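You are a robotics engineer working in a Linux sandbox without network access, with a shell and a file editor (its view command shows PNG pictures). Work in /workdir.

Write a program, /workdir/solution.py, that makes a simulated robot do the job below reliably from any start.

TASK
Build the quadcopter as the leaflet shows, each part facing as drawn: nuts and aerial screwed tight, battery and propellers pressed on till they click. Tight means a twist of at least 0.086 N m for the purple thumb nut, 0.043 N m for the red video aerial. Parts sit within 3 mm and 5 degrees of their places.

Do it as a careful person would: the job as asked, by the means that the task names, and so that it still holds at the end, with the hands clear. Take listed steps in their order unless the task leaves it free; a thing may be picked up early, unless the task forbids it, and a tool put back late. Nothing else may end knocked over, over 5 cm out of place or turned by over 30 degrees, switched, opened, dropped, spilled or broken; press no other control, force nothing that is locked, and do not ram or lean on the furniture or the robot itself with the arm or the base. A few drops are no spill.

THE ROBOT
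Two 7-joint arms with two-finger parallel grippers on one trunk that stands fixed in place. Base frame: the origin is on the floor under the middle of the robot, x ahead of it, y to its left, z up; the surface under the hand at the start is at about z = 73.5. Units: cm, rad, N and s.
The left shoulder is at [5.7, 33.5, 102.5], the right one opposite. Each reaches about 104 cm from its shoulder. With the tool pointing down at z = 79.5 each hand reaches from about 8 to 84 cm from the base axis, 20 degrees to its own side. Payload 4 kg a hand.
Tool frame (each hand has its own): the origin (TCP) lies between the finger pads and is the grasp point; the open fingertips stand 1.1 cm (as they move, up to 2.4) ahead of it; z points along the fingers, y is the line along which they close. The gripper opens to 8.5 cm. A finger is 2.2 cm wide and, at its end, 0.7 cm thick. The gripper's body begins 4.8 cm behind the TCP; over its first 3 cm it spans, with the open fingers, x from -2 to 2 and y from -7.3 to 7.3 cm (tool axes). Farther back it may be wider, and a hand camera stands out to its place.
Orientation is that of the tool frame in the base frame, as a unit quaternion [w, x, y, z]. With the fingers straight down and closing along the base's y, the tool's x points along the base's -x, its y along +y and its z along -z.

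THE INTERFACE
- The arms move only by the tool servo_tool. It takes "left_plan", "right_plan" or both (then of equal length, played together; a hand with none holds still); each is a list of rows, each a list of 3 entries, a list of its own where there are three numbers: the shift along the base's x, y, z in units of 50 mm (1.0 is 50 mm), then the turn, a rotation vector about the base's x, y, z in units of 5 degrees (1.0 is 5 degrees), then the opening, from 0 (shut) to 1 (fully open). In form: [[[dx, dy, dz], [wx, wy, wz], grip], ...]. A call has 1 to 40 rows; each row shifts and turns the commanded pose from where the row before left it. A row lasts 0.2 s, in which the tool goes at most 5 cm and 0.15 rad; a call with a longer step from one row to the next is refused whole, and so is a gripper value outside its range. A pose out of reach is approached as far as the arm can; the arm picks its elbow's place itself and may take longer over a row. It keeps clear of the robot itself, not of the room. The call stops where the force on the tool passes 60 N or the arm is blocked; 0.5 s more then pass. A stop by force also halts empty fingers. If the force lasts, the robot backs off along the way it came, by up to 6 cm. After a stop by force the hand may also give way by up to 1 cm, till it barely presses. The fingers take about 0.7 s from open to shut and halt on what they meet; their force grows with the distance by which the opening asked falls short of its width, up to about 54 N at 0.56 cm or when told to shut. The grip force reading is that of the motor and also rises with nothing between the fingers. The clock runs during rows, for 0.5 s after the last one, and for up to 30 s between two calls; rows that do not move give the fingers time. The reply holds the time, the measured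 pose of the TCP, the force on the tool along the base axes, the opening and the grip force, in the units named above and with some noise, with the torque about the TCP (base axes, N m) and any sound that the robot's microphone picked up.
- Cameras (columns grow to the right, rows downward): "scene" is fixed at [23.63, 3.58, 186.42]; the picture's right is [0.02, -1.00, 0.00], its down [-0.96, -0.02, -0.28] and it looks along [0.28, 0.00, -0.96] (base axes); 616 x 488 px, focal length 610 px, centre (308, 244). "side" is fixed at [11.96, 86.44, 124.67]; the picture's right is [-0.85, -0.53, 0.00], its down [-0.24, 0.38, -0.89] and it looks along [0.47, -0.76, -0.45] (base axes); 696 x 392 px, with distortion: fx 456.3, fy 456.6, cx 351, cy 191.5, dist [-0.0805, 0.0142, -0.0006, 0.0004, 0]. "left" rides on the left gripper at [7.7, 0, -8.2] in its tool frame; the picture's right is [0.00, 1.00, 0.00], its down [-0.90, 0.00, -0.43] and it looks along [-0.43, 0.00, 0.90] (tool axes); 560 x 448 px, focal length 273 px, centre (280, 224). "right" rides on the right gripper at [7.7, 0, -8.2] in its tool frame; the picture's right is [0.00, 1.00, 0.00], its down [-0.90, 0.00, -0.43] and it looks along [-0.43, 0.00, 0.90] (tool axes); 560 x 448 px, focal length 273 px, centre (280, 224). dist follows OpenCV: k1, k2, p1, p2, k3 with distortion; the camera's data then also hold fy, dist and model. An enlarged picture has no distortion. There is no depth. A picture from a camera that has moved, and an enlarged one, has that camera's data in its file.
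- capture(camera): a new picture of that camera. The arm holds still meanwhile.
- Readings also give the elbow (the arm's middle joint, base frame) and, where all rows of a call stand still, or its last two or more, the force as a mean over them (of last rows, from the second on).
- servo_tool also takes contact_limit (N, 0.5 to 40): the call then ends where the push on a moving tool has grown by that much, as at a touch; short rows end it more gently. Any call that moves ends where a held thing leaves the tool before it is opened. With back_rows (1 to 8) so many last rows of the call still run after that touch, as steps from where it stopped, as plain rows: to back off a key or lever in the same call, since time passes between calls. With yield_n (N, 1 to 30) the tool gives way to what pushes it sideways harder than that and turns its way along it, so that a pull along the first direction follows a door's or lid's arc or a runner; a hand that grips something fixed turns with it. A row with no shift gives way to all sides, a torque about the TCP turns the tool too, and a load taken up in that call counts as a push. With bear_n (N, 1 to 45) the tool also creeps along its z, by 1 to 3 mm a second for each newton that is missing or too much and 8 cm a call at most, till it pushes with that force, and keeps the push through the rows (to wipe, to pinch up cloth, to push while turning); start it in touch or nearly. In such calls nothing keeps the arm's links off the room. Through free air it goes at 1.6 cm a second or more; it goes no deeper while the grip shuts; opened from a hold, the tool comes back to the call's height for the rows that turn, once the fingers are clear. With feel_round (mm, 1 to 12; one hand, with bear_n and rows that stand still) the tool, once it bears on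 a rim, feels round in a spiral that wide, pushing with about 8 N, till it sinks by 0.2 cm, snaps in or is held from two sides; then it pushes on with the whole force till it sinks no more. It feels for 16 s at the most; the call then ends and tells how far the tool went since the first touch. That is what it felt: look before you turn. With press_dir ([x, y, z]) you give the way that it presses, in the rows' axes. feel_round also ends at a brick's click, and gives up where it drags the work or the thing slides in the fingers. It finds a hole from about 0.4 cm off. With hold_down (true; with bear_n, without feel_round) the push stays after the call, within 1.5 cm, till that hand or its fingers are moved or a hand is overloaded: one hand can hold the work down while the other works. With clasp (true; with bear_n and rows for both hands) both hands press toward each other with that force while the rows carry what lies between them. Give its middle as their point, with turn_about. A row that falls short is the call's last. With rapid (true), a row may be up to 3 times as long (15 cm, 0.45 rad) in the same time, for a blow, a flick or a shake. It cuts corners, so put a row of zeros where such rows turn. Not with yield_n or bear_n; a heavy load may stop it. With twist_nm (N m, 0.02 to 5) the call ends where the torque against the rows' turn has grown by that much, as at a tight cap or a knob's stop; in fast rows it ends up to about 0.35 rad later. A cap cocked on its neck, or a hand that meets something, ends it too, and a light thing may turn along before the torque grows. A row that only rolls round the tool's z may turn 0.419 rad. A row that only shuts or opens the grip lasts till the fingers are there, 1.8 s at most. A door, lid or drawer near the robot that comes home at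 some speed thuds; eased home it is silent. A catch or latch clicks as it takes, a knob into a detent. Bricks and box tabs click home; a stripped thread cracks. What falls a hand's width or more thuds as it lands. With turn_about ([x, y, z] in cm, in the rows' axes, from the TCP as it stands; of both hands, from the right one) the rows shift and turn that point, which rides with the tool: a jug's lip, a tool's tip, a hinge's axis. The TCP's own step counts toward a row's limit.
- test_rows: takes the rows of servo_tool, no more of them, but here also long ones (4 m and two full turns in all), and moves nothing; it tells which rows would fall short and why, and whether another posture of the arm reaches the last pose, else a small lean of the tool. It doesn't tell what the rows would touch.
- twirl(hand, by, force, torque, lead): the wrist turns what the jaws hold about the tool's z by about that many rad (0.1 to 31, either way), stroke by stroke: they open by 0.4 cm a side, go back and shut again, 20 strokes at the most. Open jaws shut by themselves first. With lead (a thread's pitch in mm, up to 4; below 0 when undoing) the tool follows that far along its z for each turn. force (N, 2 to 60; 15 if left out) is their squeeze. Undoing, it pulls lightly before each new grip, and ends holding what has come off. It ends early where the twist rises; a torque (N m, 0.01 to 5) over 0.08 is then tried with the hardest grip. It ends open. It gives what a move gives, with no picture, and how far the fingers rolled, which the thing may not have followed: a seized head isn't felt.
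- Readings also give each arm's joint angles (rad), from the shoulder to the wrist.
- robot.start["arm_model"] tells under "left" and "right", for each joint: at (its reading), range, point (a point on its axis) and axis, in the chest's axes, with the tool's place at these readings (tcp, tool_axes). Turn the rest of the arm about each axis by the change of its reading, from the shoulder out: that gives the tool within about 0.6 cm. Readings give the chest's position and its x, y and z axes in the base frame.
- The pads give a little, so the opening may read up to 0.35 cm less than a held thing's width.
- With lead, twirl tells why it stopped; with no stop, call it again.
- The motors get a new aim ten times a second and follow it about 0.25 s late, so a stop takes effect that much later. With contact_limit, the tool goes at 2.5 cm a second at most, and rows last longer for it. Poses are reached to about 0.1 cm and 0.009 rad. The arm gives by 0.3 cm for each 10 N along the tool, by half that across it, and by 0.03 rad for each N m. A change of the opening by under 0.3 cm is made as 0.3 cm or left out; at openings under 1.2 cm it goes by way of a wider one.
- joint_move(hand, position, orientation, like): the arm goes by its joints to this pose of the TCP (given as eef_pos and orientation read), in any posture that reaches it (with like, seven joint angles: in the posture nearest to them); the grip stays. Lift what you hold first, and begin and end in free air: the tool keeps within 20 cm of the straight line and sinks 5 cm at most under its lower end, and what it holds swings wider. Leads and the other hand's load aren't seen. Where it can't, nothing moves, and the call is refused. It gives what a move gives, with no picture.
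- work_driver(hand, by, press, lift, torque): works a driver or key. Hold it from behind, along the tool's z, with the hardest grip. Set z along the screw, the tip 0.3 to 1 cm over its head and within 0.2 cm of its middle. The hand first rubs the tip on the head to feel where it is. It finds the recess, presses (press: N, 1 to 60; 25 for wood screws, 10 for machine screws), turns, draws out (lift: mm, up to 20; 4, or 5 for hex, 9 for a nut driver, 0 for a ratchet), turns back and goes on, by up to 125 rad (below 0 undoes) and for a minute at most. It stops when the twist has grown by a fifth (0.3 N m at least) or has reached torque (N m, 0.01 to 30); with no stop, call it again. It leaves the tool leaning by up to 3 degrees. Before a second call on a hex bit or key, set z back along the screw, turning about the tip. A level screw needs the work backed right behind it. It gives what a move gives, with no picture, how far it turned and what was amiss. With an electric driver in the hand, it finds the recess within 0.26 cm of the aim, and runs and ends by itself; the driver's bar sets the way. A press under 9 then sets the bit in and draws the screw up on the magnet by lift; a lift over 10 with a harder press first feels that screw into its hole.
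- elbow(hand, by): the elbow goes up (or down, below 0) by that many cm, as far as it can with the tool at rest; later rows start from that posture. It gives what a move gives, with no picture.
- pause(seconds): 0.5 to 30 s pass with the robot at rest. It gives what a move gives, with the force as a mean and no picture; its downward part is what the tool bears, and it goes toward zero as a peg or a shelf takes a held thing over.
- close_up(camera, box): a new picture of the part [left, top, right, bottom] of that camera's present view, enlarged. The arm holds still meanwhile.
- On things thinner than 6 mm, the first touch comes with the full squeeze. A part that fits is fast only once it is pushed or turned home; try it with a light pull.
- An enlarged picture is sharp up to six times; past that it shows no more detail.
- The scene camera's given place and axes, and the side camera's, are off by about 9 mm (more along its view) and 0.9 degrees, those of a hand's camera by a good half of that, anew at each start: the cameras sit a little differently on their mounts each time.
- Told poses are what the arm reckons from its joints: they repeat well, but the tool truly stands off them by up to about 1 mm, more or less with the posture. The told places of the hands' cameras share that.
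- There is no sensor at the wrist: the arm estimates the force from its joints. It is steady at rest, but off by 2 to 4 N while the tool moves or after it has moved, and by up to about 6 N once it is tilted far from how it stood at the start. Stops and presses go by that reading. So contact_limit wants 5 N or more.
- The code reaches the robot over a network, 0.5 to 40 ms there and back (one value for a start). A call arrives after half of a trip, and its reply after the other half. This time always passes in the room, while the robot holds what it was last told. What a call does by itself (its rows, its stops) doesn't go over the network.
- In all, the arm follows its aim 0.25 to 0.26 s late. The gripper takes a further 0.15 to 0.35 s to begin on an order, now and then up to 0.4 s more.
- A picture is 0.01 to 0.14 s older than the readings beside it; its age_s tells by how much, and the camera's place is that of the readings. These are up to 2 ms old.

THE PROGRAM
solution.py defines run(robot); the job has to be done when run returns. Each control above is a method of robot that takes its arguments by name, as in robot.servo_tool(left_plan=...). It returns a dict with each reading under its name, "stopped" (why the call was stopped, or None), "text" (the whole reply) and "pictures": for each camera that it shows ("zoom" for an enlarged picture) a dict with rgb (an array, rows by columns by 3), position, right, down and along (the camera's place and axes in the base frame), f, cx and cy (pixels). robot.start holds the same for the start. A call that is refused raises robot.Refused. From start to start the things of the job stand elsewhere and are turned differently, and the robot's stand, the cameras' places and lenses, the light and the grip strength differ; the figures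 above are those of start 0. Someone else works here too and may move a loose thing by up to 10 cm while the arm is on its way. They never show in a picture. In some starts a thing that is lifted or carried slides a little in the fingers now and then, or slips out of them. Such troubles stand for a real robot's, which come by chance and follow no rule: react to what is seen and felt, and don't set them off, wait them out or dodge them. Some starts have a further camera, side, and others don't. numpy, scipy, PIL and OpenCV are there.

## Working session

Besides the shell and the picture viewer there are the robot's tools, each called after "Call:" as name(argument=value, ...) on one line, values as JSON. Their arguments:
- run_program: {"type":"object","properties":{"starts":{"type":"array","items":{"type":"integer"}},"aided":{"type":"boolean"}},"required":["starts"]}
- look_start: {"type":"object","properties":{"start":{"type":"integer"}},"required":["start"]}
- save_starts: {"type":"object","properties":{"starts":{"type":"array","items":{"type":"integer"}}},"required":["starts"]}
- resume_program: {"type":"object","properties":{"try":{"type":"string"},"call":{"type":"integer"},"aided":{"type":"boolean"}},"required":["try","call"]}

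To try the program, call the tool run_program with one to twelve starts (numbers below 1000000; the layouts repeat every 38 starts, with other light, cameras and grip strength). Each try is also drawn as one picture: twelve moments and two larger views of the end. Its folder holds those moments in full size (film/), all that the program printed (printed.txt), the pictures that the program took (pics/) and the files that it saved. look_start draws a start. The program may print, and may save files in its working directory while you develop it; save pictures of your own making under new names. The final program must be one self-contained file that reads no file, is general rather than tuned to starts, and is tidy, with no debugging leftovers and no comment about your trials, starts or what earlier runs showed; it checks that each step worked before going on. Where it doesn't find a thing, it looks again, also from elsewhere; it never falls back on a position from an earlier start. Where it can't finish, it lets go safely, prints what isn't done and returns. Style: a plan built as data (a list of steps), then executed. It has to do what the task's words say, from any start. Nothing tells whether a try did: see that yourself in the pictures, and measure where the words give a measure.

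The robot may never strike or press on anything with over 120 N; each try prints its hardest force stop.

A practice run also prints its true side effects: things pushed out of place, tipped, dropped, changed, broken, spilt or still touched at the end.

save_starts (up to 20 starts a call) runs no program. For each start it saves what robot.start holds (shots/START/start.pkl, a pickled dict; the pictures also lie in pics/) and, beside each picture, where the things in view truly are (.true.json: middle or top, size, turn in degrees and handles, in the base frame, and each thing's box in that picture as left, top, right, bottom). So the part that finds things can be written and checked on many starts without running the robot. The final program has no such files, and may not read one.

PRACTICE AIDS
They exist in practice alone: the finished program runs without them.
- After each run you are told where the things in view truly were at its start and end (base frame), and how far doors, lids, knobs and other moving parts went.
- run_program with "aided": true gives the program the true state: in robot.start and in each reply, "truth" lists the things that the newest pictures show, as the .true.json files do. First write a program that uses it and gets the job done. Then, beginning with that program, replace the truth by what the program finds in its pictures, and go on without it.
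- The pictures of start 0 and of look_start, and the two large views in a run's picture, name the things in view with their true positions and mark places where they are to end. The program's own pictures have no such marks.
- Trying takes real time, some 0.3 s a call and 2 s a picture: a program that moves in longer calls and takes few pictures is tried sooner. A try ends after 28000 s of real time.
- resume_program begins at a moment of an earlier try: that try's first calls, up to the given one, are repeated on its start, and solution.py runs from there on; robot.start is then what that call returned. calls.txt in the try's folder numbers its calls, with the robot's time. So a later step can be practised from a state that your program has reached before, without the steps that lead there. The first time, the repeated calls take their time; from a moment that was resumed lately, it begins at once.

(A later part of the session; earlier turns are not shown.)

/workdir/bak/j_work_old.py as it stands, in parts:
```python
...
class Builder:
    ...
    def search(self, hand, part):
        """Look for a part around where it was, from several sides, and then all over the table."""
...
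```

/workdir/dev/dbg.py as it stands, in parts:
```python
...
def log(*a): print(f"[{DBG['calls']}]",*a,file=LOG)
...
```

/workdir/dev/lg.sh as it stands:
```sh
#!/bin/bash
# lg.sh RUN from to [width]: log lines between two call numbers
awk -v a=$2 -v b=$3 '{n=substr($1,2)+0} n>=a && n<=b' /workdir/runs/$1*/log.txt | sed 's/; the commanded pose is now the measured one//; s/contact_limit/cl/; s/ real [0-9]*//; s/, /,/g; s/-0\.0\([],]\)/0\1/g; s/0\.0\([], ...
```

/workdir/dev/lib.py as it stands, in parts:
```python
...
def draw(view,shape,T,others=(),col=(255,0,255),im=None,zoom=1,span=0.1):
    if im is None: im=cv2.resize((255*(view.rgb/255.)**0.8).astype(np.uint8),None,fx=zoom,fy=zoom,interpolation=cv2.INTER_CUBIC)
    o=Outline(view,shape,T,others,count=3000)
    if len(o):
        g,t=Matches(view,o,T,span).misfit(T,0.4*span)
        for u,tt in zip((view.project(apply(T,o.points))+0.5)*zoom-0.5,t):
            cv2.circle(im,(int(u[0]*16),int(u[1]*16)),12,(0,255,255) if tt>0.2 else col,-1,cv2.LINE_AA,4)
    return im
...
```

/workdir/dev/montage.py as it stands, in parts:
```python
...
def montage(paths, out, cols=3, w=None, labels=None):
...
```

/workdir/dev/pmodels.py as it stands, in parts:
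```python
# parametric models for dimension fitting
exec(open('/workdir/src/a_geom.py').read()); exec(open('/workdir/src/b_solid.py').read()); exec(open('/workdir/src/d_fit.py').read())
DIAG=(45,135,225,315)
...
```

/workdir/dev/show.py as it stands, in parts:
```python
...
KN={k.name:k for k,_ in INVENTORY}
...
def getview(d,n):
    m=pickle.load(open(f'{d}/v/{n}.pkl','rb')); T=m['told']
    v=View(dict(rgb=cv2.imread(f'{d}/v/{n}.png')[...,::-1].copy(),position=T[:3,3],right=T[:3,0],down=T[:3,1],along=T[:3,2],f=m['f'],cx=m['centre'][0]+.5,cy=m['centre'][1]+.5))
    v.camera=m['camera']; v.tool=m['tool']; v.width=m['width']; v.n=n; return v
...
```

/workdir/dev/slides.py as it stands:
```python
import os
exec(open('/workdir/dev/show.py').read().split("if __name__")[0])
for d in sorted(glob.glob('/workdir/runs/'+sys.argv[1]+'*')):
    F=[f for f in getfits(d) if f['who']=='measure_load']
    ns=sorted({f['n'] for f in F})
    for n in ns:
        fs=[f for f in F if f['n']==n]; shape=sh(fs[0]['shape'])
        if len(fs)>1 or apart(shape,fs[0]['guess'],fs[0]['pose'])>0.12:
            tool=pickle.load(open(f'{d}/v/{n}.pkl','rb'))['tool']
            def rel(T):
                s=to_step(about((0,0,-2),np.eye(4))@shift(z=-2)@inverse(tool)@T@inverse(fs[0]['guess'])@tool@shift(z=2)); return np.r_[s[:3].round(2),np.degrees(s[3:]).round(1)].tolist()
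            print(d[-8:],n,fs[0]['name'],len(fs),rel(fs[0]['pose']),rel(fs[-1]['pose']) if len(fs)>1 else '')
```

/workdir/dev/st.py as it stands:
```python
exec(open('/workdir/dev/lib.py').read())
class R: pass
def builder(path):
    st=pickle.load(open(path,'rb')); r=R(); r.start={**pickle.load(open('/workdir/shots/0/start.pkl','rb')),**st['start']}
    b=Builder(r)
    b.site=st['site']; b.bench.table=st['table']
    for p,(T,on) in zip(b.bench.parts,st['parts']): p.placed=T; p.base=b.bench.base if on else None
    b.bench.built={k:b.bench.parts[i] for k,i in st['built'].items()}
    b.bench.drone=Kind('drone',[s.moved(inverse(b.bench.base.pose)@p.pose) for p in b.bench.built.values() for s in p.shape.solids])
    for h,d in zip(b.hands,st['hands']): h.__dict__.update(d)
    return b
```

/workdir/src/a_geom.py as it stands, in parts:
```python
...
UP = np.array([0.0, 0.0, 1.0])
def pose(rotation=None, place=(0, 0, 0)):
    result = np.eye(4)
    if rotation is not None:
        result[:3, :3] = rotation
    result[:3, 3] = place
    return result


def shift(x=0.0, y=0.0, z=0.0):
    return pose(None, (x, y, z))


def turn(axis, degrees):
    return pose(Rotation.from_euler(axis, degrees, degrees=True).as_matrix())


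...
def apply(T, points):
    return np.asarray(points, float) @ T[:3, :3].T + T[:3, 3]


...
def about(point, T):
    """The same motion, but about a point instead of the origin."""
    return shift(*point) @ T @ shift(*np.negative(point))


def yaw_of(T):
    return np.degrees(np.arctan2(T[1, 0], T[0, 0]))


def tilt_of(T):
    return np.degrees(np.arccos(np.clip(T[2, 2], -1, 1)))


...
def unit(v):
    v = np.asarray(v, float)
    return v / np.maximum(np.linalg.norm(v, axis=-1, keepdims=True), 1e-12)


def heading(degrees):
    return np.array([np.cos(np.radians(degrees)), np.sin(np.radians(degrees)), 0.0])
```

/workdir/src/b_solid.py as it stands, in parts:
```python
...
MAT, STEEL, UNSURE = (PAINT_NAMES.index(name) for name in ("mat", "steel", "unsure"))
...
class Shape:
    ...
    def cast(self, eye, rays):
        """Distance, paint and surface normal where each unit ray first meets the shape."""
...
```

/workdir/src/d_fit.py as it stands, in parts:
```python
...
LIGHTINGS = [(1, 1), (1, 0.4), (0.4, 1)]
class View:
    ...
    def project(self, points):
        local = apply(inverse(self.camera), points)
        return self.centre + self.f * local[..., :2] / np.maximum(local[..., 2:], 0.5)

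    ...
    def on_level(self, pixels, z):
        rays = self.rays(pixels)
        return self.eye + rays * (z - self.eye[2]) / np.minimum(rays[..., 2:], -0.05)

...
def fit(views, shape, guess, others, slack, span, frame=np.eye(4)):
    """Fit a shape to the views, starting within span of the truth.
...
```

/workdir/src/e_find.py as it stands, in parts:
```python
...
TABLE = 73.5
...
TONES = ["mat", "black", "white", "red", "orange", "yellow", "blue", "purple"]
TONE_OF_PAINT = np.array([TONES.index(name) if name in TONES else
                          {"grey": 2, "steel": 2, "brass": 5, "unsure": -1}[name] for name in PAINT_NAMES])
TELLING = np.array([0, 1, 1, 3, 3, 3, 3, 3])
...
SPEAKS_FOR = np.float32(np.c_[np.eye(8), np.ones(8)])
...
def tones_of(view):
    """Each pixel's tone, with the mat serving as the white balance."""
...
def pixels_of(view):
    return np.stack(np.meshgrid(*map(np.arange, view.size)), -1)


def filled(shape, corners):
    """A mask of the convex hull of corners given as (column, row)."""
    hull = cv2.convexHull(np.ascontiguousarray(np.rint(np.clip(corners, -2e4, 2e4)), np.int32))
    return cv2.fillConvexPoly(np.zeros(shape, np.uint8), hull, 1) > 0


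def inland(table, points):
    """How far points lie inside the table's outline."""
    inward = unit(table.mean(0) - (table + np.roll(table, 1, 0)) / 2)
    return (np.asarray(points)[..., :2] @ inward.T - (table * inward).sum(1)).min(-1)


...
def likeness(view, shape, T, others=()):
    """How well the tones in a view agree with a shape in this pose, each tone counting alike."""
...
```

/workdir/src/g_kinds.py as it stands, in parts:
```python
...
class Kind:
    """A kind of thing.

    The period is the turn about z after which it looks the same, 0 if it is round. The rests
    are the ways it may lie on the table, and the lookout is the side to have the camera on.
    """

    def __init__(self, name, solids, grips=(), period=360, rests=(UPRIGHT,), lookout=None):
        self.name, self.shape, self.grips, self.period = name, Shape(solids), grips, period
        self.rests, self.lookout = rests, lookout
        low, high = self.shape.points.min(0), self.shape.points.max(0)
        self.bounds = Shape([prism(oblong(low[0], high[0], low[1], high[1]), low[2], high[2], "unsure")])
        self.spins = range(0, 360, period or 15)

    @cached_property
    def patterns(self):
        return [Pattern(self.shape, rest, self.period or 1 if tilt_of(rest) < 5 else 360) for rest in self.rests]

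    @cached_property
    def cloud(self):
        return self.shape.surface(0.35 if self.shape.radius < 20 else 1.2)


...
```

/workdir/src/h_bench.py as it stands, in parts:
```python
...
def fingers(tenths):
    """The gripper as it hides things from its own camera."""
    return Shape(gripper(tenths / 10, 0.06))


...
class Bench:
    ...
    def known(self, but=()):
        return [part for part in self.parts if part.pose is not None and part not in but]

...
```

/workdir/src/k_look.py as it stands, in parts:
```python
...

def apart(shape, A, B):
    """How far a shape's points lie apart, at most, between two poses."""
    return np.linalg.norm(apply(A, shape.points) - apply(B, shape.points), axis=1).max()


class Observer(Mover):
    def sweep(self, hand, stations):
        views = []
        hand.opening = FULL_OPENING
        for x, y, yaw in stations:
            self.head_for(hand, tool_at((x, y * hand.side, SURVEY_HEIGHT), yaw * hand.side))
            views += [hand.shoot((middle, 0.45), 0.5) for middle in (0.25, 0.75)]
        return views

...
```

View /workdir/dev/m.png

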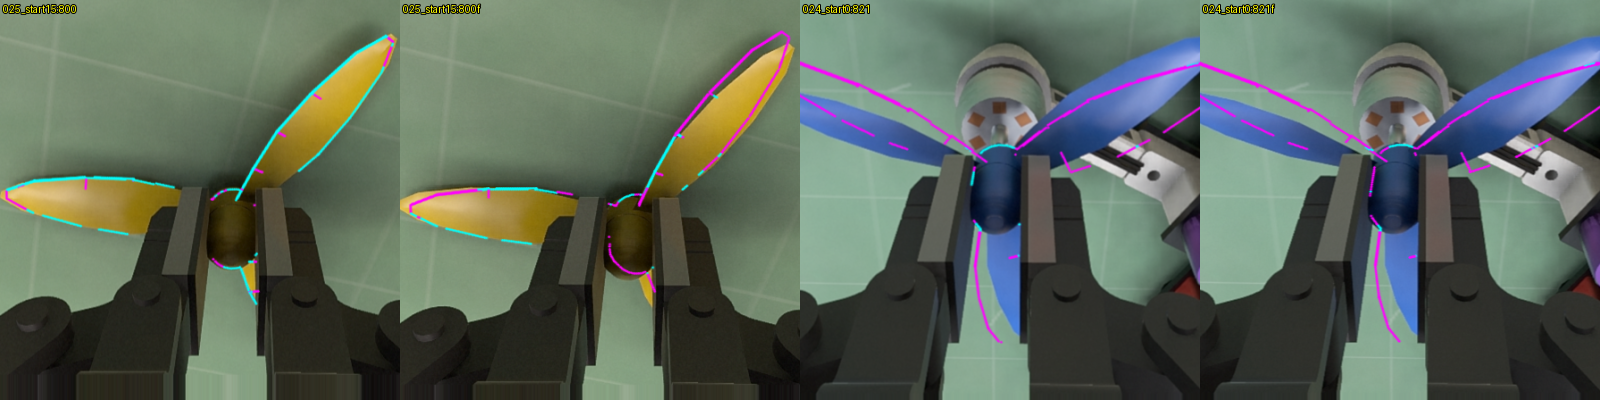

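```bash
cd /workdir; dev/lg.sh 025_start1 243 262 190 | grep -v "> \|fit#.*measure_load"; sed -n '246,250p' runs/025_start1/calls.txt | cut -c1-150
cat > dev/x2.py <<'E'
def run(robot):
    name='left' if robot.start.get('left_grip_width',0)<4.5 and robot.start['left_eef_pos'][2]<90 else 'right'
    row=lambda dz:[[0,0,dz/5],[0,0,0],0]
    print(robot.start[name+'_eef_pos'])
    for lim in (8,8,8):
        r=robot.servo_tool(**{name+'_plan':[row(-0.2)]*9},contact_limit=lim)
        print(r[name+'_eef_pos'],r[name+'_contact_force'],r[name+'_grip_width'],r['stopped'])
E
cp dev/x2.py solution.py
```

```text
[243] l 19  t397 p[54.08,-1.92,82.59] e[-0.07,0.04,-0.02] w4.16 F[1.0,1.6,-0.3]
[244]   fit#244 measure_drone drone score 0.97 n351 d[-0.03,-0.02,-0.01] rot[0,0,0.1]
[245] l 1  t398 p[54.01,-1.83,81.96] e[-0.08,0.11,-0.02] w4.16 F[0.9,1.8,-0.5]
[246]   fit#246 measure_drone drone score 0.96 n333 d[0,0.03,0] rot[0,0,0]
[247] l 1  t399 p[54.06,-1.92,81.96] e[-0.03,0.06,-0.03] w4.16 F[1.1,0.8,-0.3]
[248] l 15 {'cl': 8} t401 p[54.0,-1.86,81.36] e[0,0,0] w4.16 F[0.8,0.7,-1.4] stopped in row 7 (left hand): the force on the tool changed by as much as was asked; the commanded pose now lies 
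[248] < lower 1.31
[249] l 1  t401 p[54.02,-1.89,82.21] e[0.02,-0.03,0.01] w4.16 F[0.8,1.5,0.4]
[250]   fit#250 measure_drone drone score 0.97 n338 d[-0.01,0,0] rot[0,0,0]
[251] l 1  t402 p[54.04,-1.86,81.93] e[0.05,-0.01,-0.01] w4.16 F[1.4,1.8,1.1]
[252]   fit#252 measure_drone drone score 0.96 n326 d[0,0.01,-0.01] rot[0,0,0]
[253] l 1  t403 p[54.02,-1.9,81.92] e[0.07,-0.04,0.01] w4.16 F[0.6,1.7,-0.2]
[254] l 15 {'cl': 8} t405 p[54.03,-1.88,81.44] e[0,0,0] w4.16 F[1.1,2.7,0] stopped in row 7 (left hand): the force on the tool changed by as much as was asked; the commanded pose now lies on
[254] < lower 1.395
[255] l 1  t406 p[54.0,-1.88,82.16] e[-0.03,0,-0.04] w4.16 F[1.8,1.4,-1.1]
[256]   fit#256 measure_drone drone score 0.97 n321 d[-0.01,0.03,0] rot[0,0,0]
[257] l 1  t407 p[54.02,-1.96,81.95] e[-0.03,0,-0.03] w4.16 F[1.6,1.2,-0.3]
[258]   fit#258 measure_drone drone score 0.95 n339 d[0.02,-0.01,-0.01] rot[0,0,0]
[259] l 1  t408 p[54.0,-2.0,81.96] e[-0.08,-0.03,0] w4.16 F[1.6,1.2,-0.3]
[260] l 15 {'cl': 8} t410 p[54.1,-2.06,81.63] e[0,0,0] w4.16 F[1.7,2.0,1.8] stopped in row 6 (left hand): the force on the tool changed by as much as was asked; the commanded pose now lies o
[260] < lower 1.588
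[261] l 1  t411 p[54.07,-2.0,82.13] e[-0.03,0.06,-0.06] w4.16 F[1.8,1.5,-0.4]
[262]   fit#262 measure_drone drone score 0.96 n340 d[-0.03,0,0] rot[0,0,0]
[243]   fit#243 spot thumb nut score 0.83 n423 d[0.08,0.07,0] rot[0,0,-0.3]
[244] l 2  t380 p[60.07,17.29,79.48] e[0.07,-0.02,-0.03] w3.04 F[1.0,2.1,-0.8]
[245] l 1 {'cl': 8} t382 p[60,17.31,76.94] e[0.05,-0.05,-0.06] w3.04 F[-1.4,-0.2,-0.3]
[246] l 1  t383 p[59.99,17.3,76.93] e[0.04,-0.06,-0.07] w1.52 F[-1.3,-0.3,-0.3]
[247]   fit#247 measure_grasp thumb nut score 0.82 n398 d[0.01,-0.05,-0.03] rot[0,0,10.8]
[248] l 1  t384 p[59.96,17.35,78.48] e[0,-0.04,-0.03] w1.52 F[1.1,0.8,0.3]
[248] < take 1.0
[249] l 9  t387 p[44.13,6.47,83.29] e[0.04,-0.06,0] w1.52 F[0.7,1.5,0]
[250]   fit#250 measure_drone drone score 0.87 n654 d[-0.02,0,0] rot[0,0,-0.1]
[251] l 1  t388 p[44.13,6.5,82.59] e[0.07,-0.05,-0.03] w1.52 F[-0.2,2.6,0]
[252]   fit#252 measure_drone drone score 0.87 n675 d[0.02,-0.01,0] rot[0,0,0]
[253] l 1  t388 p[44.18,6.47,82.58] e[0.11,-0.04,-0.05] w1.52 F[1.5,2.1,-2.0]
[254] l 13 {'cl': 8} t391 p[44.18,6.45,81.58] e[0,0,0] w1.52 F[-0.3,-0.2,-0.4] stopped in row 8 (left hand): the force on the tool changed by as much as was asked; the commanded pose now lie
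[254] < lower 0.553
[255] l twirl {'hand': 'left','by': 2,'force': 15,'torque': 0.05,'lead': 0.7} t399 p[44.14,6.58,81.58] e[0,0,0] w2.4 F[0.1,1.7,0] fingers rolled: 2.007 strokes: 2
[256] l 3  t400 p[44.18,6.57,86.06] e[-0.02,0.02,-0.02] w2.4 F[-0.2,1.1,-0.8]
[257]   fit#257 measure_drone drone score 0.91 n638 d[0.01,0.13,0.01] rot[0,0,-0.6]
[257]   fit#257 measure thumb nut score 0.80 n161 d[-0.03,0.02,0.02] rot[-0.2,0,0]
[257] < seated front left nut [-0.03,0.02,0.02] tilt 0.2 yaw 0.0
[257] STATE mount front left nut
[258] l 23  t406 p[44.32,56.74,81.47] e[0.05,0.02,-0.02] w4.08 F[-0.6,1.0,-2.0]
[259]   fit#259 spot thumb nut score 0.89 n425 d[-0.16,-0.08,0] rot[0,0,-8.6]
[260] l 2  t408 p[44.15,56.7,79.46] e[0.1,0.07,-0.04] w3.08 F[-0.3,3.7,0.1]
[261] l 1 {'cl': 8} t409 p[44.1,56.6,76.95] e[0.1,0.02,-0.07] w3.08 F[1.1,3.0,0]
[262] l 1  t410 p[44.11,56.59,76.96] e[0.11,0.01,-0.06] w1.52 F[1.2,2.8,0.1]
[243] l 1  t397 p[41.73,33.54,77.63] e[-0.04,0.08,-0.05] w4.16 F[-0.6,0.9,-1.0]
[243] < take 1.0
[244] l 20  t402 p[54.18,-4.4,82.71] e[-0.15,0.08,0.04] w4.16 F[0.2,0.6,0.3]
[245]   fit#245 measure_drone drone score 0.84 n340 d[0.03,-0.01,0] rot[0,0,-0.1]
[246] l 1  t403 p[54.24,-4.41,82.59] e[-0.13,0.08,0.08] w4.16 F[0.1,1.4,-0.7]
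[247]   fit#247 measure_drone drone score 0.84 n312 d[-0.02,0.02,0] rot[0,0,0]
[248] l 1  t404 p[54.19,-4.4,82.57] e[-0.14,0.07,0.03] w4.16 F[-0.1,0.5,-0.1]
[249] l 15 {'cl': 8} t407 p[54.17,-4.37,80.69] e[0,0,0] w4.16 F[0,0.1,0.7] stopped in row 13 (left hand): the force on the tool changed by as much as was asked; the commanded pose now lies o
[249] < lower 0.05
[250] l 1  t408 p[54.17,-4.37,80.69] e[0,0,0] w4.92 F[0.1,-0.1,0]
[251] l 3  t410 p[54.02,-4.42,85.22] e[0.04,-0.05,0.03] w4.92 F[0.8,1.6,0.7]
[252]   fit#252 measure_drone drone score 0.85 n386 d[-0.01,-0.03,0] rot[0,0,0]
[252]   fit#252 measure top plate score 0.88 n1005 d[-0.01,0.01,0.06] rot[-0.2,-0.2,0]
[252] < seated top plate [0.01,-0.01,0.06] tilt 0.3 yaw -0.0
[252] STATE mount top plate
[253] l 17  t415 p[64.82,31.92,81.43] e[-0.02,-0.01,-0.02] w4.04 F[0.8,1.3,1.9]
[254]   fit#254 spot thumb nut score 0.90 n402 d[-0.07,0.06,0] rot[0,0,-3.2]
[255] l 2  t416 p[64.81,31.9,79.44] e[-0.03,-0.05,-0.05] w3.04 F[0.6,1.1,0.8]
[256] l 1 {'cl': 8} t418 p[64.81,31.96,76.98] e[-0.04,-0.04,-0.04] w3.04 F[0,1.0,0.5]
[257] l 1  t419 p[64.81,31.96,76.99] e[-0.04,-0.04,-0.03] w1.59 F[0,1.1,0.7]
[258]   fit#258 measure_grasp thumb nut score 0.92 n418 d[-0.02,0.03,-0.02] rot[-0.1,0,-3.7]
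[259] l 1  t420 p[64.76,31.89,78.42] e[-0.07,-0.15,-0.07] w1.59 F[-1.2,0.4,-0.1]
[259] < take 1.0
[260] l 17  t425 p[50.91,-7.65,83.44] e[0.04,-0.03,-0.01] w1.59 F[0,0.4,-0.2]
[261]   fit#261 measure_drone drone score 0.88 n538 d[0.05,0.02,0.01] rot[0,0,0.1]
[262] l 1  t426 p[50.84,-7.73,82.73] e[0.02,0.02,-0.03] w1.59 F[-0.1,1.4,-0.5]
[243] r 3  t318 p[75.63,-32.65,81.38] e[-0.02,0.04,0.05] w3.95 F[-0.6,-1.2,-0.6]
[244]   fit#244 spot blue propeller score 0.91 n910 d[0.01,-0.01,0] rot[0,0,0]
[245] r 2  t319 p[75.99,-32.69,79.2] e[0.02,0.02,-0.08] w2.96 F[-0.8,1.2,1.3]
[246] r 1 {'cl': 8} t321 p[76.49,-32.72,76.97] e[0.04,-0.03,0.01] w2.96 F[-0.1,0.8,0.1]
[247] r 1  t322 p[76.48,-32.7,76.95] e[0.03,-0.01,-0.01] w1.41 F[-0.1,0.5,-0.1]
[248]   fit#248 measure_grasp blue propeller score 0.84 n666 d[0.02,-0.02,0.04] rot[-0.1,0,0]
[249] r 1  t323 p[76.39,-32.69,78.4] e[-0.07,-0.01,-0.06] w1.41 F[1.5,0.4,0]
[249] < take 1.0
[250] r 3  t324 p[76.5,-32.73,78.14] e[-0.02,0.04,-0.03] w1.41 F[0.4,0.7,0.6]
[252] r 1  t325 p[76.48,-32.81,77.67] e[0.02,0,-0.04] w1.41 F[0.5,1.1,1.2]
[253] r 1  t326 p[76.41,-32.73,77.71] e[-0.01,0.04,0] w1.41 F[1.6,1.0,0.6]
[254] r 10 {'cl': 6} t328 p[76.45,-32.76,76.94] e[0,0,0] w1.41 F[-0.4,1.4,1.1] stopped in row 8 (right hand): the force on the tool changed by as much as was asked; the commanded pose now li
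[254] < lower 0.053
[255] r 1  t329 p[76.45,-32.76,76.93] e[0,0,-0.01] w2.17 F[-0.4,1.1,0.2]
[256] r 3  t330 p[75.43,-32.77,81.38] e[-0.09,-0.01,0.04] w2.17 F[-0.4,0,-0.5]
[257]   fit#257 spot blue propeller score 0.91 n792 d[0,-0.01,0] rot[0,0,-0.2]
[258] r 3  t332 p[75.57,-32.75,81.24] e[-0.03,0.01,-0.01] w3.95 F[-1.2,-0.5,0.9]
[259]   fit#259 spot blue propeller score 0.92 n899 d[0.01,0.01,0] rot[0,0,0]
[260] r 2  t333 p[75.88,-32.8,79.28] e[-0.1,-0.02,-0.06] w2.96 F[-0.3,0.7,-1.3]
[261] r 1 {'cl': 8} t334 p[76.44,-32.74,76.91] e[-0.12,0.01,-0.03] w2.96 F[-0.8,1.2,1.9]
[262] r 1  t336 p[76.45,-32.74,76.91] e[-0.11,0.01,-0.03] w1.41 F[-0.8,1.1,1.9]
[243] l 1  t399 p[55.24,23.96,78.6] e[0.08,0.03,0.29] w2.4 F[1.1,-1.7,5.7]
[244]   fit#244 measure_drone drone score 0.76 n511 d[-0.07,0.05,0.01] rot[0,0,0]
[245] l 1  t400 p[55.26,23.98,78.65] e[-0.12,-0.01,0.09] w2.4 F[-1.7,0.2,2.5]
[246] l 1  t401 p[55.38,24.1,78.52] e[-0.21,0.07,-0.04] w2.4 F[1.4,2.0,0.8]
[247] l 9 {'cl': 8} t403 p[55.26,24.1,77.88] e[0,0,0] w2.4 F[-0.3,0.7,0.8] stopped in row 6 (left hand): the force on the tool changed by as much as was asked; the commanded pose now lies on
[247] < lower 0.134
[248] l 1  t404 p[55.37,24.13,77.85] e[0.11,0.03,-0.03] w3.08 F[-0.1,0.5,-0.4]
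[249] l 3  t405 p[55.33,24.12,82.38] e[0.06,-0.01,0] w3.08 F[-0.7,-1.5,-0.4]
[250]   fit#250 measure_drone drone score 0.83 n648 d[-0.3,0,0] rot[0,0,-0.3]
[250]   fit#250 measure camera score 1.00 n154 d[0.08,0.02,0.07] rot[-0.5,0.1,0.1]
[250] < seated camera [-0.08,-0.02,0.07] tilt 0.5 yaw 0.1
[250] STATE mount camera
[251] l 15  t409 p[38.16,53.98,105.52] e[0.22,-0.02,0.02] w3.08 F[1.2,-3.0,-2.4]
[252] r 13  t413 p[65.96,-46.54,81.39] e[-0.04,-0.07,-0.12] w3.96 F[-1.2,-0.7,-0.7]
[253]   fit#253 spot red arm score 0.96 n1064 d[0,0.1,0.01] rot[0,0,0]
[254] r 2  t415 p[65.9,-46.44,79.35] e[-0.08,-0.09,-0.13] w2.96 F[0,-0.6,-2.6]
[255] r 1 {'cl': 8} t416 p[66.0,-46.39,76.85] e[-0.02,-0.06,-0.15] w2.96 F[1.0,2.1,-1.2]
[256] r 1  t418 p[65.99,-46.39,76.86] e[-0.03,-0.06,-0.14] w1.39 F[0.8,2.0,-0.7]
[257]   fit#257 measure_grasp red arm score 0.92 n492 d[0.08,0.01,0.01] rot[0,-0.2,-0.2]
[258] r 1  t418 p[65.99,-46.45,78.32] e[-0.05,-0.1,-0.14] w1.39 F[-0.8,0,-0.7]
[258] < take 1.0
[259] r 24  t424 p[55.01,17.45,82.38] e[-0.06,-0.04,-0.15] w1.39 F[-0.9,0.2,0.2]
[260]   fit#260 measure_drone drone score 0.81 n583 d[0.12,-0.12,0] rot[0,0,-0.3]
[261] r 1  t425 p[55.04,17.28,81.8] e[-0.12,-0.07,-0.08] w1.39 F[-0.5,-0.1,-2.1]
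[262]   fit#262 measure_drone drone score 0.79 n525 d[0.01,0.04,0] rot[0,0,0]
246 397.7 s close_up
247 398.7 s servo_tool
248 400.7 s servo_tool
249 401.4 s servo_tool
250 401.5 s close_up
```

Call:
resume_program(try="025_start1", call=254)

```text
start 1: the program ran to its end; ended at 410 s after 3 calls; force stops 0; side effects: quad top is still touched; picture: runs/026_start1/film.png
truly, at the start (base frame, cm): drone bottom plate middle [56.3, -1.7, 76.2], turned 3.0 degrees; blue motor driver board middle [56.0, 15.3, 74.1], turned -79.0 degrees; purple flight controller middle [76.0, 9.5, 74.1], turned -152.0 degrees; small drone camera middle [46.7, -1.1, 74.8], turned 156.0 degrees; drone top plate middle [50.1, 48.9, 74.1], turned 22.0 degrees; red motor arm middle [40.8, 20.7, 76.0], turned -52.0 degrees; red motor arm middle [51.6, 26.9, 76.0], turned 86.0 degrees; white motor arm middle [70.0, 3.1, 76.0], turned 180.0 degrees; white motor arm middle [61.4, 29.3, 76.0], turned -63.0 degrees; purple thumb nut middle [71.2, 40.3, 74.4], turned -115.0 degrees; purple thumb nut middle [71.2, 15.7, 74.4], turned -130.0 degrees; purple thumb nut middle [39.3, 40.7, 74.4], turned -10.0 degrees; purple thumb nut middle [44.1, 35.8, 74.4], turned 18.0 degrees; red video aerial middle [79.2, -3.9, 74.3], turned -8.0 degrees; grey flight battery middle [76.5, -15.1, 75.0], turned 38.0 degrees; yellow propeller middle [45.9, -19.0, 74.6], turned -66.0 degrees
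truly, at the end (base frame, cm): drone bottom plate middle [54.0, -2.2, 76.2], turned 18.0 degrees; blue motor driver board middle [53.8, -1.3, 75.0], turned 18.0 degrees; purple flight controller middle [54.0, -2.0, 76.0], turned 18.0 degrees; small drone camera middle [56.1, -8.7, 75.7], turned 17.0 degrees; drone top plate middle [54.1, -2.2, 79.4], turned 18.0 degrees; red motor arm middle [62.0, -6.2, 76.0], turned -27.0 degrees; red motor arm middle [49.9, -10.1, 76.0], turned -117.0 degrees; white motor arm middle [46.0, 2.1, 76.0], turned 153.0 degrees; white motor arm middle [58.1, 6.0, 76.0], turned 63.0 degrees; purple thumb nut middle [71.2, 40.3, 74.4], turned -115.0 degrees; purple thumb nut middle [71.2, 15.7, 74.4], turned -130.0 degrees; purple thumb nut middle [39.3, 40.7, 74.4], turned -10.0 degrees; purple thumb nut middle [44.1, 35.8, 74.4], turned 18.0 degrees; red video aerial middle [79.2, -3.9, 74.3], turned -8.0 degrees; grey flight battery middle [76.5, -15.1, 75.0], turned 38.0 degrees; yellow propeller middle [62.1, -52.6, 74.6], turned -60.0 degrees
[54.04, -1.95, 81.4]
[54.03, -1.96, 81.41] [0.9, 2.4, 0.6] 4.16 stopped in row 4 (left hand): the force on the tool changed by as much as was asked; the commanded pose now lies on the row's line, as far along as the tool got
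[54.02, -1.96, 81.4] [0.1, 1.8, 0.4] 4.16 stopped in row 5 (left hand): the force on the tool changed by as much as was asked; the commanded pose now lies on the row's line, as far along as the tool got
[54.02, -1.96, 81.4] [0.1, 1.8, 0.6] 4.16 stopped in row 4 (left hand): the force on the tool changed by as much as was asked; the commanded pose now lies on the row's line, as far along as the tool got
```

```bash
cd /workdir; sed -i 's#runs/\$1\*/log#runs/$1/log#' dev/lg.sh
cat > dev/x2.py <<'E'
def run(robot):
    name='left'
    row=lambda dz:[[0,0,dz/5],[0,0,0],0]
    for lim in (14,20,26):
        r=robot.servo_tool(**{name+'_plan':[row(-0.2)]*14},contact_limit=lim)
        print(r[name+'_eef_pos'],r[name+'_contact_force'],r[name+'_grip_width'],str(r['stopped'])[:20])
        if r[name+'_eef_pos'][2]<80.3: break
E
cp dev/x2.py solution.py
```

```text
(no output)
```

Call:
resume_program(try="025_start1", call=254)

```text
start 1: the program ran to its end; ended at 411 s after 2 calls; force stops 0; side effects: quad top is still touched; picture: runs/027_start1/film.png
truly, at the start (base frame, cm): drone bottom plate middle [56.3, -1.7, 76.2], turned 3.0 degrees; blue motor driver board middle [56.0, 15.3, 74.1], turned -79.0 degrees; purple flight controller middle [76.0, 9.5, 74.1], turned -152.0 degrees; small drone camera middle [46.7, -1.1, 74.8], turned 156.0 degrees; drone top plate middle [50.1, 48.9, 74.1], turned 22.0 degrees; red motor arm middle [40.8, 20.7, 76.0], turned -52.0 degrees; red motor arm middle [51.6, 26.9, 76.0], turned 86.0 degrees; white motor arm middle [70.0, 3.1, 76.0], turned 180.0 degrees; white motor arm middle [61.4, 29.3, 76.0], turned -63.0 degrees; purple thumb nut middle [71.2, 40.3, 74.4], turned -115.0 degrees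; purple thumb nut middle [71.2, 15.7, 74.4], turned -130.0 degrees; purple thumb nut middle [39.3, 40.7, 74.4], turned -10.0 degrees; purple thumb nut middle [44.1, 35.8, 74.4], turned 18.0 degrees; red video aerial middle [79.2, -3.9, 74.3], turned -8.0 degrees; grey flight battery middle [76.5, -15.1, 75.0], turned 38.0 degrees; yellow propeller middle [45.9, -19.0, 74.6], turned -66.0 degrees
truly, at the end (base frame, cm): drone bottom plate middle [54.0, -2.2, 76.2], turned 18.0 degrees; small drone camera middle [56.1, -8.7, 75.7], turned 17.0 degrees; drone top plate middle [54.0, -2.2, 78.1], turned 18.0 degrees; red motor arm middle [62.0, -6.2, 76.0], turned -27.0 degrees; red motor arm middle [49.9, -10.1, 76.0], turned -117.0 degrees; white motor arm middle [45.9, 2.1, 76.0], turned 153.0 degrees; white motor arm middle [58.1, 6.0, 76.0], turned 63.0 degrees; purple thumb nut middle [71.2, 40.3, 74.4], turned -115.0 degrees; purple thumb nut middle [71.2, 15.7, 74.4], turned -130.0 degrees; purple thumb nut middle [39.3, 40.7, 74.4], turned -10.0 degrees; purple thumb nut middle [44.1, 35.8, 74.4], turned 18.0 degrees; red video aerial middle [79.2, -3.9, 74.3], turned -8.0 degrees; grey flight battery middle [76.5, -15.1, 75.0], turned 38.0 degrees; yellow propeller middle [62.1, -52.6, 74.6], turned -60.0 degrees; blue propeller middle [46.5, -44.4, 74.6], turned -74.0 degrees; blue propeller middle [61.1, -20.2, 74.6], turned -41.0 degrees
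[53.99, -1.97, 81.39] [1.1, 2.0, 0.9] 4.16 stopped in row 6 (le
[54.01, -1.94, 80.12] [1.4, 2.0, 1.5] 4.16 stopped in row 14 (l
```

```bash
cd /workdir
python3 - <<'E'
import glob,re,collections
S=collections.defaultdict(list)
for f in glob.glob('/workdir/runs/02[45]*/log.txt'):
    cur=None;lu=False
    for l in open(f):
        m=re.search(r'> mount (.*) real',l)
        if m: cur=m[1].split()[-1]
        if '> line_up' in l: lu=True
        if 'TROUBLE' in l: lu=False
        m=re.search(r'< lower (\S+)',l)
        if m and lu: S[cur].append(round(float(m[1]),2)); lu=False
for k,v in S.items():
    v.sort(); print(k,len(v),v[:2],v[len(v)//2],v[-7:])
E
python3 dev/slides.py 025 | grep -v "driver\|camera" | cut -c1-120 | awk '{print}' | head -50
```

```text
board 13 [-0.03, -0.03] -0.01 [-0.01, 0.0, 0.0, 0.01, 0.01, 0.01, 0.04]
controller 13 [-0.06, -0.03] 0.01 [0.01, 0.01, 0.01, 0.01, 0.02, 0.02, 0.1]
camera 14 [0.04, 0.05] 0.1 [0.1, 0.1, 0.11, 0.11, 0.13, 0.13, 0.66]
arm 54 [-0.09, -0.09] -0.02 [0.02, 0.03, 0.03, 0.04, 0.05, 2.63, 3.6]
plate 29 [-0.02, 0.01] 1.22 [1.34, 1.4, 1.4, 1.53, 1.55, 1.57, 1.59]
nut 51 [0.29, 0.35] 0.42 [0.46, 0.47, 0.48, 0.48, 0.49, 0.55, 0.61]
aerial 11 [0.15, 0.18] 0.24 [0.23, 0.24, 0.25, 0.26, 0.26, 0.27, 0.33]
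battery 11 [0.06, 0.11] 0.15 [0.14, 0.15, 0.15, 0.16, 0.2, 0.21, 0.21]
propeller 42 [0.04, 0.04] 0.13 [0.16, 0.16, 0.17, 0.17, 0.17, 0.18, 0.19]
_start12 229 white arm 2 [0.05, -0.01, -0.07, 0.1, 2.2, 0.3] [0.03, -0.01, -0.04, -0.1, 2.3, 0.4]
_start12 245 top plate 2 [0.28, 0.04, 0.02, -0.6, 0.5, 0.2] [0.0, 0.0, 0.57, 0.1, -2.0, 0.1]
_start12 332 aerial 1 [-0.06, -0.0, 0.07, -0.0, 1.7, -0.1] 
_start12 429 yellow propeller 2 [0.06, 0.02, 0.08, 1.7, 0.3, 0.5] [0.0, -0.0, 0.27, 0.2, -0.1, 0.1]
_start15 100 yellow propeller 1 [0.03, -0.01, -0.06, -0.5, 0.6, -0.2] 
_start15 764 blue propeller 1 [0.0, -0.01, -0.02, -0.1, -0.9, 0.2] 
_start15 803 yellow propeller 2 [0.03, 0.01, -0.04, 0.4, 1.5, -0.1] [0.1, -0.0, -0.17, 0.3, 2.7, -0.2]
_start19 423 thumb nut 21 [-0.03, 0.0, 0.03, 0.2, 0.6, 0.1] [-0.53, 0.01, 0.34, 0.1, -26.2, 0.0]
_start19 508 blue propeller 2 [0.04, -0.02, -0.02, -0.7, 2.2, 0.3] [0.09, 0.0, -0.1, -0.6, 3.2, 0.5]
_start22 421 aerial 2 [-0.04, 0.02, 0.05, -1.1, 0.0, -1.0] [-0.04, 0.02, 0.07, -0.5, 3.6, -0.5]
_start22 469 battery 2 [0.21, -0.06, 0.02, -0.2, -0.4, -0.0] [0.04, 0.0, 0.43, -0.1, 0.8, -0.1]
5_start6 63 blue propeller 2 [-0.02, 0.01, 0.03, 0.5, -0.3, -3.3] [-0.03, 0.01, 0.04, 0.4, -0.3, -3.4]
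5_start7 395 white arm 2 [0.01, 0.0, -0.02, 0.0, -3.7, -0.8] [-0.01, 0.0, 0.01, -0.0, -4.1, -0.8]
5_start7 448 top plate 2 [0.04, -0.02, 0.02, 0.2, 1.4, -0.1] [-0.02, 0.0, 0.67, -0.0, -2.8, -0.2]
5_start7 490 thumb nut 1 [-0.13, -0.01, -0.01, 0.0, 0.2, -0.0] 
5_start7 543 aerial 7 [0.1, 0.04, 0.01, 0.0, -0.0, 0.1] [0.52, -0.12, 0.49, -0.3, 7.4, -1.8]
5_start7 617 yellow propeller 2 [0.17, 0.03, 0.08, 1.2, 1.2, 0.1] [0.01, 0.01, 0.37, 0.6, 0.1, 0.1]
5_start9 62 aerial 1 [-0.05, 0.0, 0.07, 0.0, 1.8, -0.0] 
5_start9 228 white arm 2 [0.26, -0.0, -0.01, -0.1, 1.2, -0.1] [-0.25, -0.01, 0.64, -0.1, -2.1, -0.1]
5_start9 324 white arm 21 [0.03, -0.01, -0.02, -0.3, -0.1, -0.1] [-0.47, -0.01, 0.36, 0.6, -23.7, -0.1]
5_start9 371 white arm 2 [-0.07, -0.01, 0.05, 0.4, -1.3, -0.1] [-0.09, -0.01, 0.08, 0.4, -1.5, -0.1]
5_start9 502 thumb nut 1 [0.09, 0.0, 0.03, -0.1, 1.6, 0.0] 
```

```bash
cd /workdir; cat > src/e_stray.py <<'E'
# ----------------------------------------------------------------------------
# Seeking a part that has fallen, and may lie any way up, on or against others.
# ----------------------------------------------------------------------------

SIGHTS = unit(np.array([heading(137.508 * k) * np.sqrt(1 - z * z) + z * UP
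                        for k, z in enumerate(np.linspace(-1, 1, 160))]))
LOOSE = (1, 1, 1, 12, 12, 12)


class Silhouettes:
    """For each of the sights: points of a shape (from its middle) that show, their tones and their area."""

    def __init__(self, shape, count=120):
        across = np.linspace(-shape.radius, shape.radius, 50)
        grid = np.stack(np.meshgrid(across, across), -1).reshape(-1, 2)
        sides = []
        for sight in SIGHTS:
            rays = unit(grid @ np.linalg.svd(sight[None])[2][1:] - 300 * sight)
            reach, paint, _ = shape.cast(shape.middle + 300 * sight, rays)
            hits = np.flatnonzero(~np.isin(paint, (MAT, STEEL, UNSURE)))
            picks = hits[np.linspace(0, len(hits) - 1, count).astype(int)]
            sides.append((300 * sight + rays[picks] * reach[picks, None], TONE_OF_PAINT[paint[picks]],
                          len(hits) * (across[1] - across[0]) ** 2))
        self.points, self.tones, self.areas = map(np.array, zip(*sides))


class Clues:
    """What a view shows that neither the mat nor the things of the scene account for."""

    def __init__(self, view, scene, table):
        self.view, self.tones = view, tones_of(view)
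        self.scale = view.f / np.linalg.norm(view.on_level(view.size / 2, TABLE) - view.eye)
        hulls = np.zeros((len(TONES) + 1, *self.tones.shape), np.uint8)
        for shape, T in scene:
            corners = view.project(apply(T, shape.points))
            for span, paint in zip(shape.corners, shape.paints):
                hulls[-1 if shape.radius > 20 else TONE_OF_PAINT[paint]] |= filled(self.tones.shape, corners[span])
        hulls[-1] |= inland(table, view.on_level(pixels_of(view), TABLE)) < 0.3
        hulls = np.array([cv2.dilate(hull, np.ones((int(0.5 * self.scale) + 3,) * 2)) for hull in hulls])
        explained = (hulls.transpose(1, 2, 0) * SPEAKS_FOR[self.tones]).max(-1)
        explained[hulls.any(0) & (self.tones == TONES.index("black"))] = 1
        self.novelty = (1 - explained) * (self.tones > 0)

    def seeds(self, tones, generator, count):
        """Places where a thing of these tones may lie."""
        weights = np.isin(self.tones, tones) * TELLING[self.tones] * self.novelty
        drawn = generator.random(weights.shape) < weights * count / max(weights.sum(), 40 * self.scale ** 2)
        pixels = np.argwhere(drawn)[:, ::-1]
        return self.view.on_level(pixels, TABLE + generator.uniform(0, 7, (len(pixels), 1)))

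    def gains(self, blur):
        """For each second pixel and each tone: how far it speaks for a stray thing of that tone."""
        tones, novelty = self.tones[::2, ::2], self.novelty[::2, ::2, None]
        gains = novelty * (1.3 * SPEAKS_FOR[tones, :-1] - 0.15) - 0.15
        gains[tones == 0] = -1
        return cv2.GaussianBlur(gains, (0, 0), blur * self.scale / 2)


def support(maps, silhouettes, turns, middles):
    """For poses given by their turns and middles: the area of the silhouette that the views bear out."""
    total, seen = np.zeros(len(turns)), np.full(len(turns), 0.7)
    for view, gains in maps:
        shown = np.flatnonzero(view.inside(view.project(middles)))
        sights = (np.einsum("mji,mj->mi", turns[shown], view.eye - middles[shown]) @ SIGHTS.T).argmax(1)
        pixels = view.project(silhouettes.points[sights] @ turns[shown].transpose(0, 2, 1) + middles[shown, None])
        inside = view.inside(pixels)
        columns, rows = np.rint(pixels * inside[..., None] / 2 - 0.01).astype(int).transpose(2, 0, 1)
        total[shown] += (gains[rows, columns, silhouettes.tones[sights]] * inside).mean(1) * silhouettes.areas[sights]
        seen[shown] += inside.mean(1)
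    return total / seen


def rummage(views, kind, scene, table):
    """Likely poses of a stray part, the best first: many random ones are improved, and the worse ones dropped."""
    generator, shape, silhouettes = np.random.default_rng(len(scene)), kind.shape, kind.silhouettes
    clues = [Clues(view, [*scene, (view.fingers, view.tool)], table) for view in views]
    seeds = np.concatenate([clue.seeds(silhouettes.tones, generator, 6000 / len(clues)) for clue in clues])
    if len(seeds) < 10:
        return []
    seeds = generator.choice(seeds, 5000)
    turns = Rotation.random(len(seeds), generator)
    middles = seeds - turns.apply(generator.choice(silhouettes.points.reshape(-1, 3), len(seeds)))
    for blur, rounds in ((0.6, 3), (0.5, 5), (0.4, 8), (0.3, 12), (0.2, 18), (0.12, 25)):
        maps = [(clue.view, clue.gains(blur * min(1, shape.radius / 3))) for clue in clues]
        scores = support(maps, silhouettes, turns.as_matrix(), middles)
        for _ in range(rounds):
            jitter = generator.normal(0, blur, (len(turns), 6)) * generator.uniform(0.2, 1, (len(turns), 1))
            new_turns, new_middles = Rotation.from_rotvec(0.7 * jitter[:, 3:]) * turns, middles + jitter[:, :3]
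            new_scores = support(maps, silhouettes, new_turns.as_matrix(), new_middles)
            better = new_scores > scores
            turns[better], middles[better], scores[better] = new_turns[better], new_middles[better], new_scores[better]
        best = np.argsort(-scores)[:len(scores) // 2]
        turns, middles, scores = turns[best], middles[best], scores[best]
    poses = []
    for rotation, middle in zip(turns.as_matrix(), middles[scores > 0.1 * silhouettes.areas.mean()]):
        T = pose(rotation, middle) @ shift(*-shape.middle)
        if all(min(apart(shape, T @ turn("z", spin), other) for spin in kind.spins) > 0.35 * shape.radius for other in poses):
            poses.append(T)
    return poses[:6]


def pin_down(views, kind, guesses, scene):
    """The pose that suits close views from all round, or None; each guess is also tried turned over."""
    shape, outcomes = kind.shape, [(0.0, None)]
    flips = [about(shape.middle, turn(axis, angle)) for axis, angle in (("z", 0), ("x", 180), ("y", 180), ("z", 180))]
    for guess in [guesses[0] @ flip for flip in flips] + guesses[1:] if guesses else []:
        found = fit(views, shape, guess, scene, LOOSE, 0.8)
        outcomes.append((found.score * np.mean([likeness(view, shape, found.pose, scene) for view in views]), found.pose))
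    merit, T = max(outcomes, key=lambda outcome: outcome[0])
    return T if merit > 0.35 else None


E
python3 - <<'E'
p='/workdir/src/k_look.py'; s=open(p).read()
a=s.index('def apart('); b=s.index('class Observer')
fn=s[a:b]; s=s[:a]+s[b:]; open(p,'w').write(s)
p='/workdir/src/b_solid.py'; s=open(p).read(); s+=fn; open(p,'w').write(s)
p='/workdir/src/g_kinds.py'; s=open(p).read()
s=s.replace("""    @cached_property
    def cloud(self):""","""    @cached_property
    def silhouettes(self):
        return Silhouettes(self.shape)

    @cached_property
    def cloud(self):""")
open(p,'w').write(s)
E
cat > dev/t4.py <<'E'
import os
exec(open('/workdir/dev/show.py').read().split("if __name__")[0])
exec(open('/workdir/dev/st.py').read().split('\n',1)[1])
d='/workdir/runs/'+sys.argv[1]; b=builder(f'{d}/state_{sys.argv[2]}.pkl'); kind=KN[sys.argv[3]]
ns=[n for a in sys.argv[4:] for n in (range(int(a.split('-')[0]),int(a.split('-')[1])+1) if '-' in a else [int(a)]) if os.path.exists(f'{d}/v/{n}.pkl')]
views=[getview(d,n) for n in ns]
for v in views: v.fingers=fingers(round(10*v.width))
part=[p for p in b.bench.parts if p.kind is kind and p.base is None][int(os.environ.get('K',0))]; print(part.pose if part.pose is None else part.middle)
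scene=[(p.shape,p.pose) for p in b.bench.known([part])]
t=time.time(); kind.silhouettes; print('sil',time.time()-t); t=time.time()
P=rummage(views,kind,scene,b.bench.table); print('rummage',time.time()-t)
for T in P: print(apply(T,kind.shape.middle).round(1),round(tilt_of(T)),round(yaw_of(T)))
mid=apply(P[0],kind.shape.middle); views=[v for v in views if v.inside(v.project(mid),30)][:6]
t=time.time(); T=pin_down(views,kind,P,b.bench.scene(mid,kind.shape.radius+3,[part])); print('pin',time.time()-t, None if T is None else (apply(T,kind.shape.middle).round(1),round(tilt_of(T)),round(yaw_of(T))))
ims=[]
for v in views:
    im=draw(v,kind.shape,P[0] if T is None else T,scene,zoom=2); h=int(2*(kind.shape.radius+1)*v.f/np.linalg.norm(mid-v.eye))
    ims.append(cv2.resize(cv2.getRectSubPix(im,(2*h,2*h),tuple(map(float,2*v.project(mid)))),(300,300),interpolation=cv2.INTER_AREA))
montage(ims,'/workdir/dev/m.png',6,None,None)
E
cat dev/montage.py | head -8; python3 dev/t4.py 025_start22 576 "yellow propeller" 552-576; grep -n "STATE\|WORLD" runs/025_start9/log.txt | tail -5 | cut -c1-330
```

```text
import sys
from PIL import Image, ImageDraw
def montage(paths, out, cols=3, w=None, labels=None):
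    ims=[Image.open(p).convert('RGB') if isinstance(p,str) else Image.fromarray(p) for p in paths]
    if w: ims=[i.resize((w,int(i.height*w/i.width)),Image.LANCZOS) for i in ims]
    W=max(i.width for i in ims);H=max(i.height for i in ims)
    rows=(len(ims)+cols-1)//cols
    M=Image.new('RGB',(W*cols,H*rows))
[ 70.59771664 -12.26895292  74.60066363]
sil 0.12063050270080566
rummage 3.2249882221221924
[ 68.7 -13.6  73.7] 170 -99
[ 67.5 -11.4  75.5] 2 139
[ 67.2 -11.5  74.7] 170 139
[ 69.9 -11.7  75.2] 34 24
[ 68.5 -13.7  74.1] 24 -99
[ 69.  -14.4  73.6] 140 -106
pin 0.5994560718536377 (array([ 67.6, -11.4,  74.3]), 177, 138)
856:[653] STATE review 
876:[680] WORLD leaflet[86.5, -7.2, -4.8] bottom plate[61.4, 2.1, -87.1] yellow propeller[79.1, -36.4, 20.5] yellow propeller[41.3, -29.9, 62.3] blue propeller[57.3, -29.3, 60.6] blue propeller[50.6, -52.4, 81.1] battery[62.5, -10.6, -58.2] aerial[46.0, 12.1, 128.7] stand[66.0, 22.3, -0.2] thumb nut[65.7, 2.4, 10.4]
877:[680] STATE review 
897:[707] WORLD leaflet[86.5, -7.2, -4.8] bottom plate[61.4, 2.1, -87.1] yellow propeller[79.0, -36.3, 20.5] yellow propeller[41.3, -29.9, 62.2] blue propeller[57.3, -29.3, 60.6] blue propeller[50.6, -52.4, 81.1] battery[62.6, -10.7, -58.3] aerial[46.0, 12.2, 136.8] stand[66.0, 22.3, -0.2] thumb nut[65.7, 2.4, 5.0]
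898:[707] STATE review 
```

View /workdir/dev/m.png

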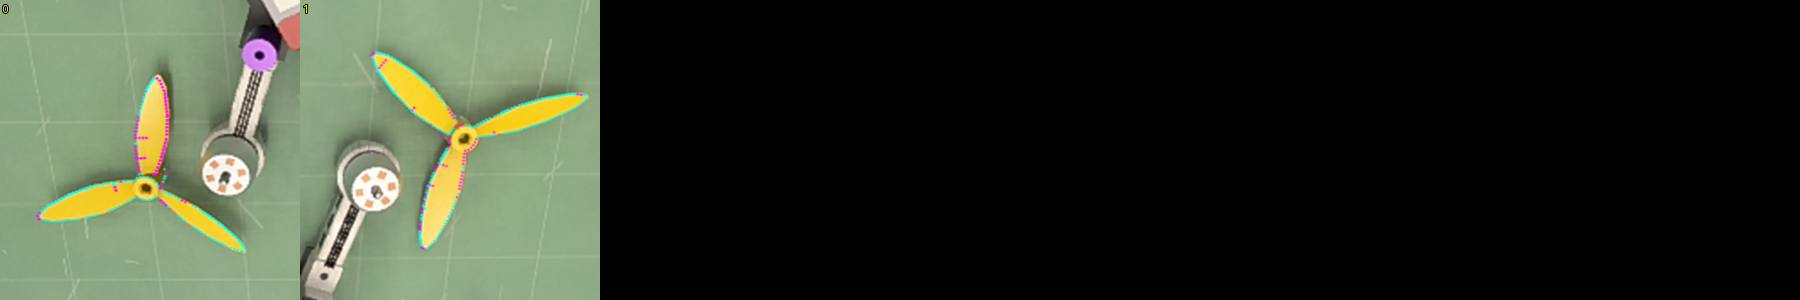

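```bash
cd /workdir; python3 - <<'E'
p='/workdir/src/e_stray.py'; s=open(p).read()
s=s.replace("""            new_scores = support(""","""            lowest = (new_turns.as_matrix()[:, 2] @ (shape.points - shape.middle).T).min(1)
            new_middles[:, 2] = np.maximum(new_middles[:, 2], TABLE - 0.1 - lowest)
            new_scores = support(""")
s=s.replace("flips = [about(shape.middle, turn(","flips = [about(kind.cloud.mean(0), turn(")
open(p,'w').write(s)
E
python3 dev/t4.py 025_start22 576 "yellow propeller" 552-576 | tail -7;  grep "TRUTH purple thumb" runs/025_start9/log.txt | tail -2; python3 dev/t4.py 025_start9 707 "thumb nut" 683-707
```

```text
[ 67.4 -11.4  74.7] 174 139
[ 70.1 -11.9  75.5] 7 18
[ 70.2 -11.8  76.4] 16 17
[ 67.4 -11.6  74.8] 146 141
[ 69.6 -11.3  76.5] 30 13
[ 67.6 -11.3  76.1] 153 136
pin 0.7335317134857178 (array([ 67.6, -11.4,  74.3]), 177, 138)
[336] TRUTH purple thumb nut [54.7, 17.6, 74.4] yaw 83.0 tilt 0 foot 73.5
[520] TRUTH purple thumb nut [60.2, 11.1, 74.6] yaw -149.0 tilt 60 foot 73.2
[65.68593115  2.39293269 74.39727799]
sil 0.10916614532470703
rummage 3.2572293281555176
[60.2 10.9 74.5] 63 -172
[60.2 11.  74.6] 112 -177
[60.3 11.  74.6] 45 -72
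[60.1 11.1 74.9] 163 141
[60.2 11.  74.4] 111 5
[60.1 11.  74.4] 109 -9
pin 0.3746371269226074 (array([60.2, 11. , 74.4]), 119, 6)
```

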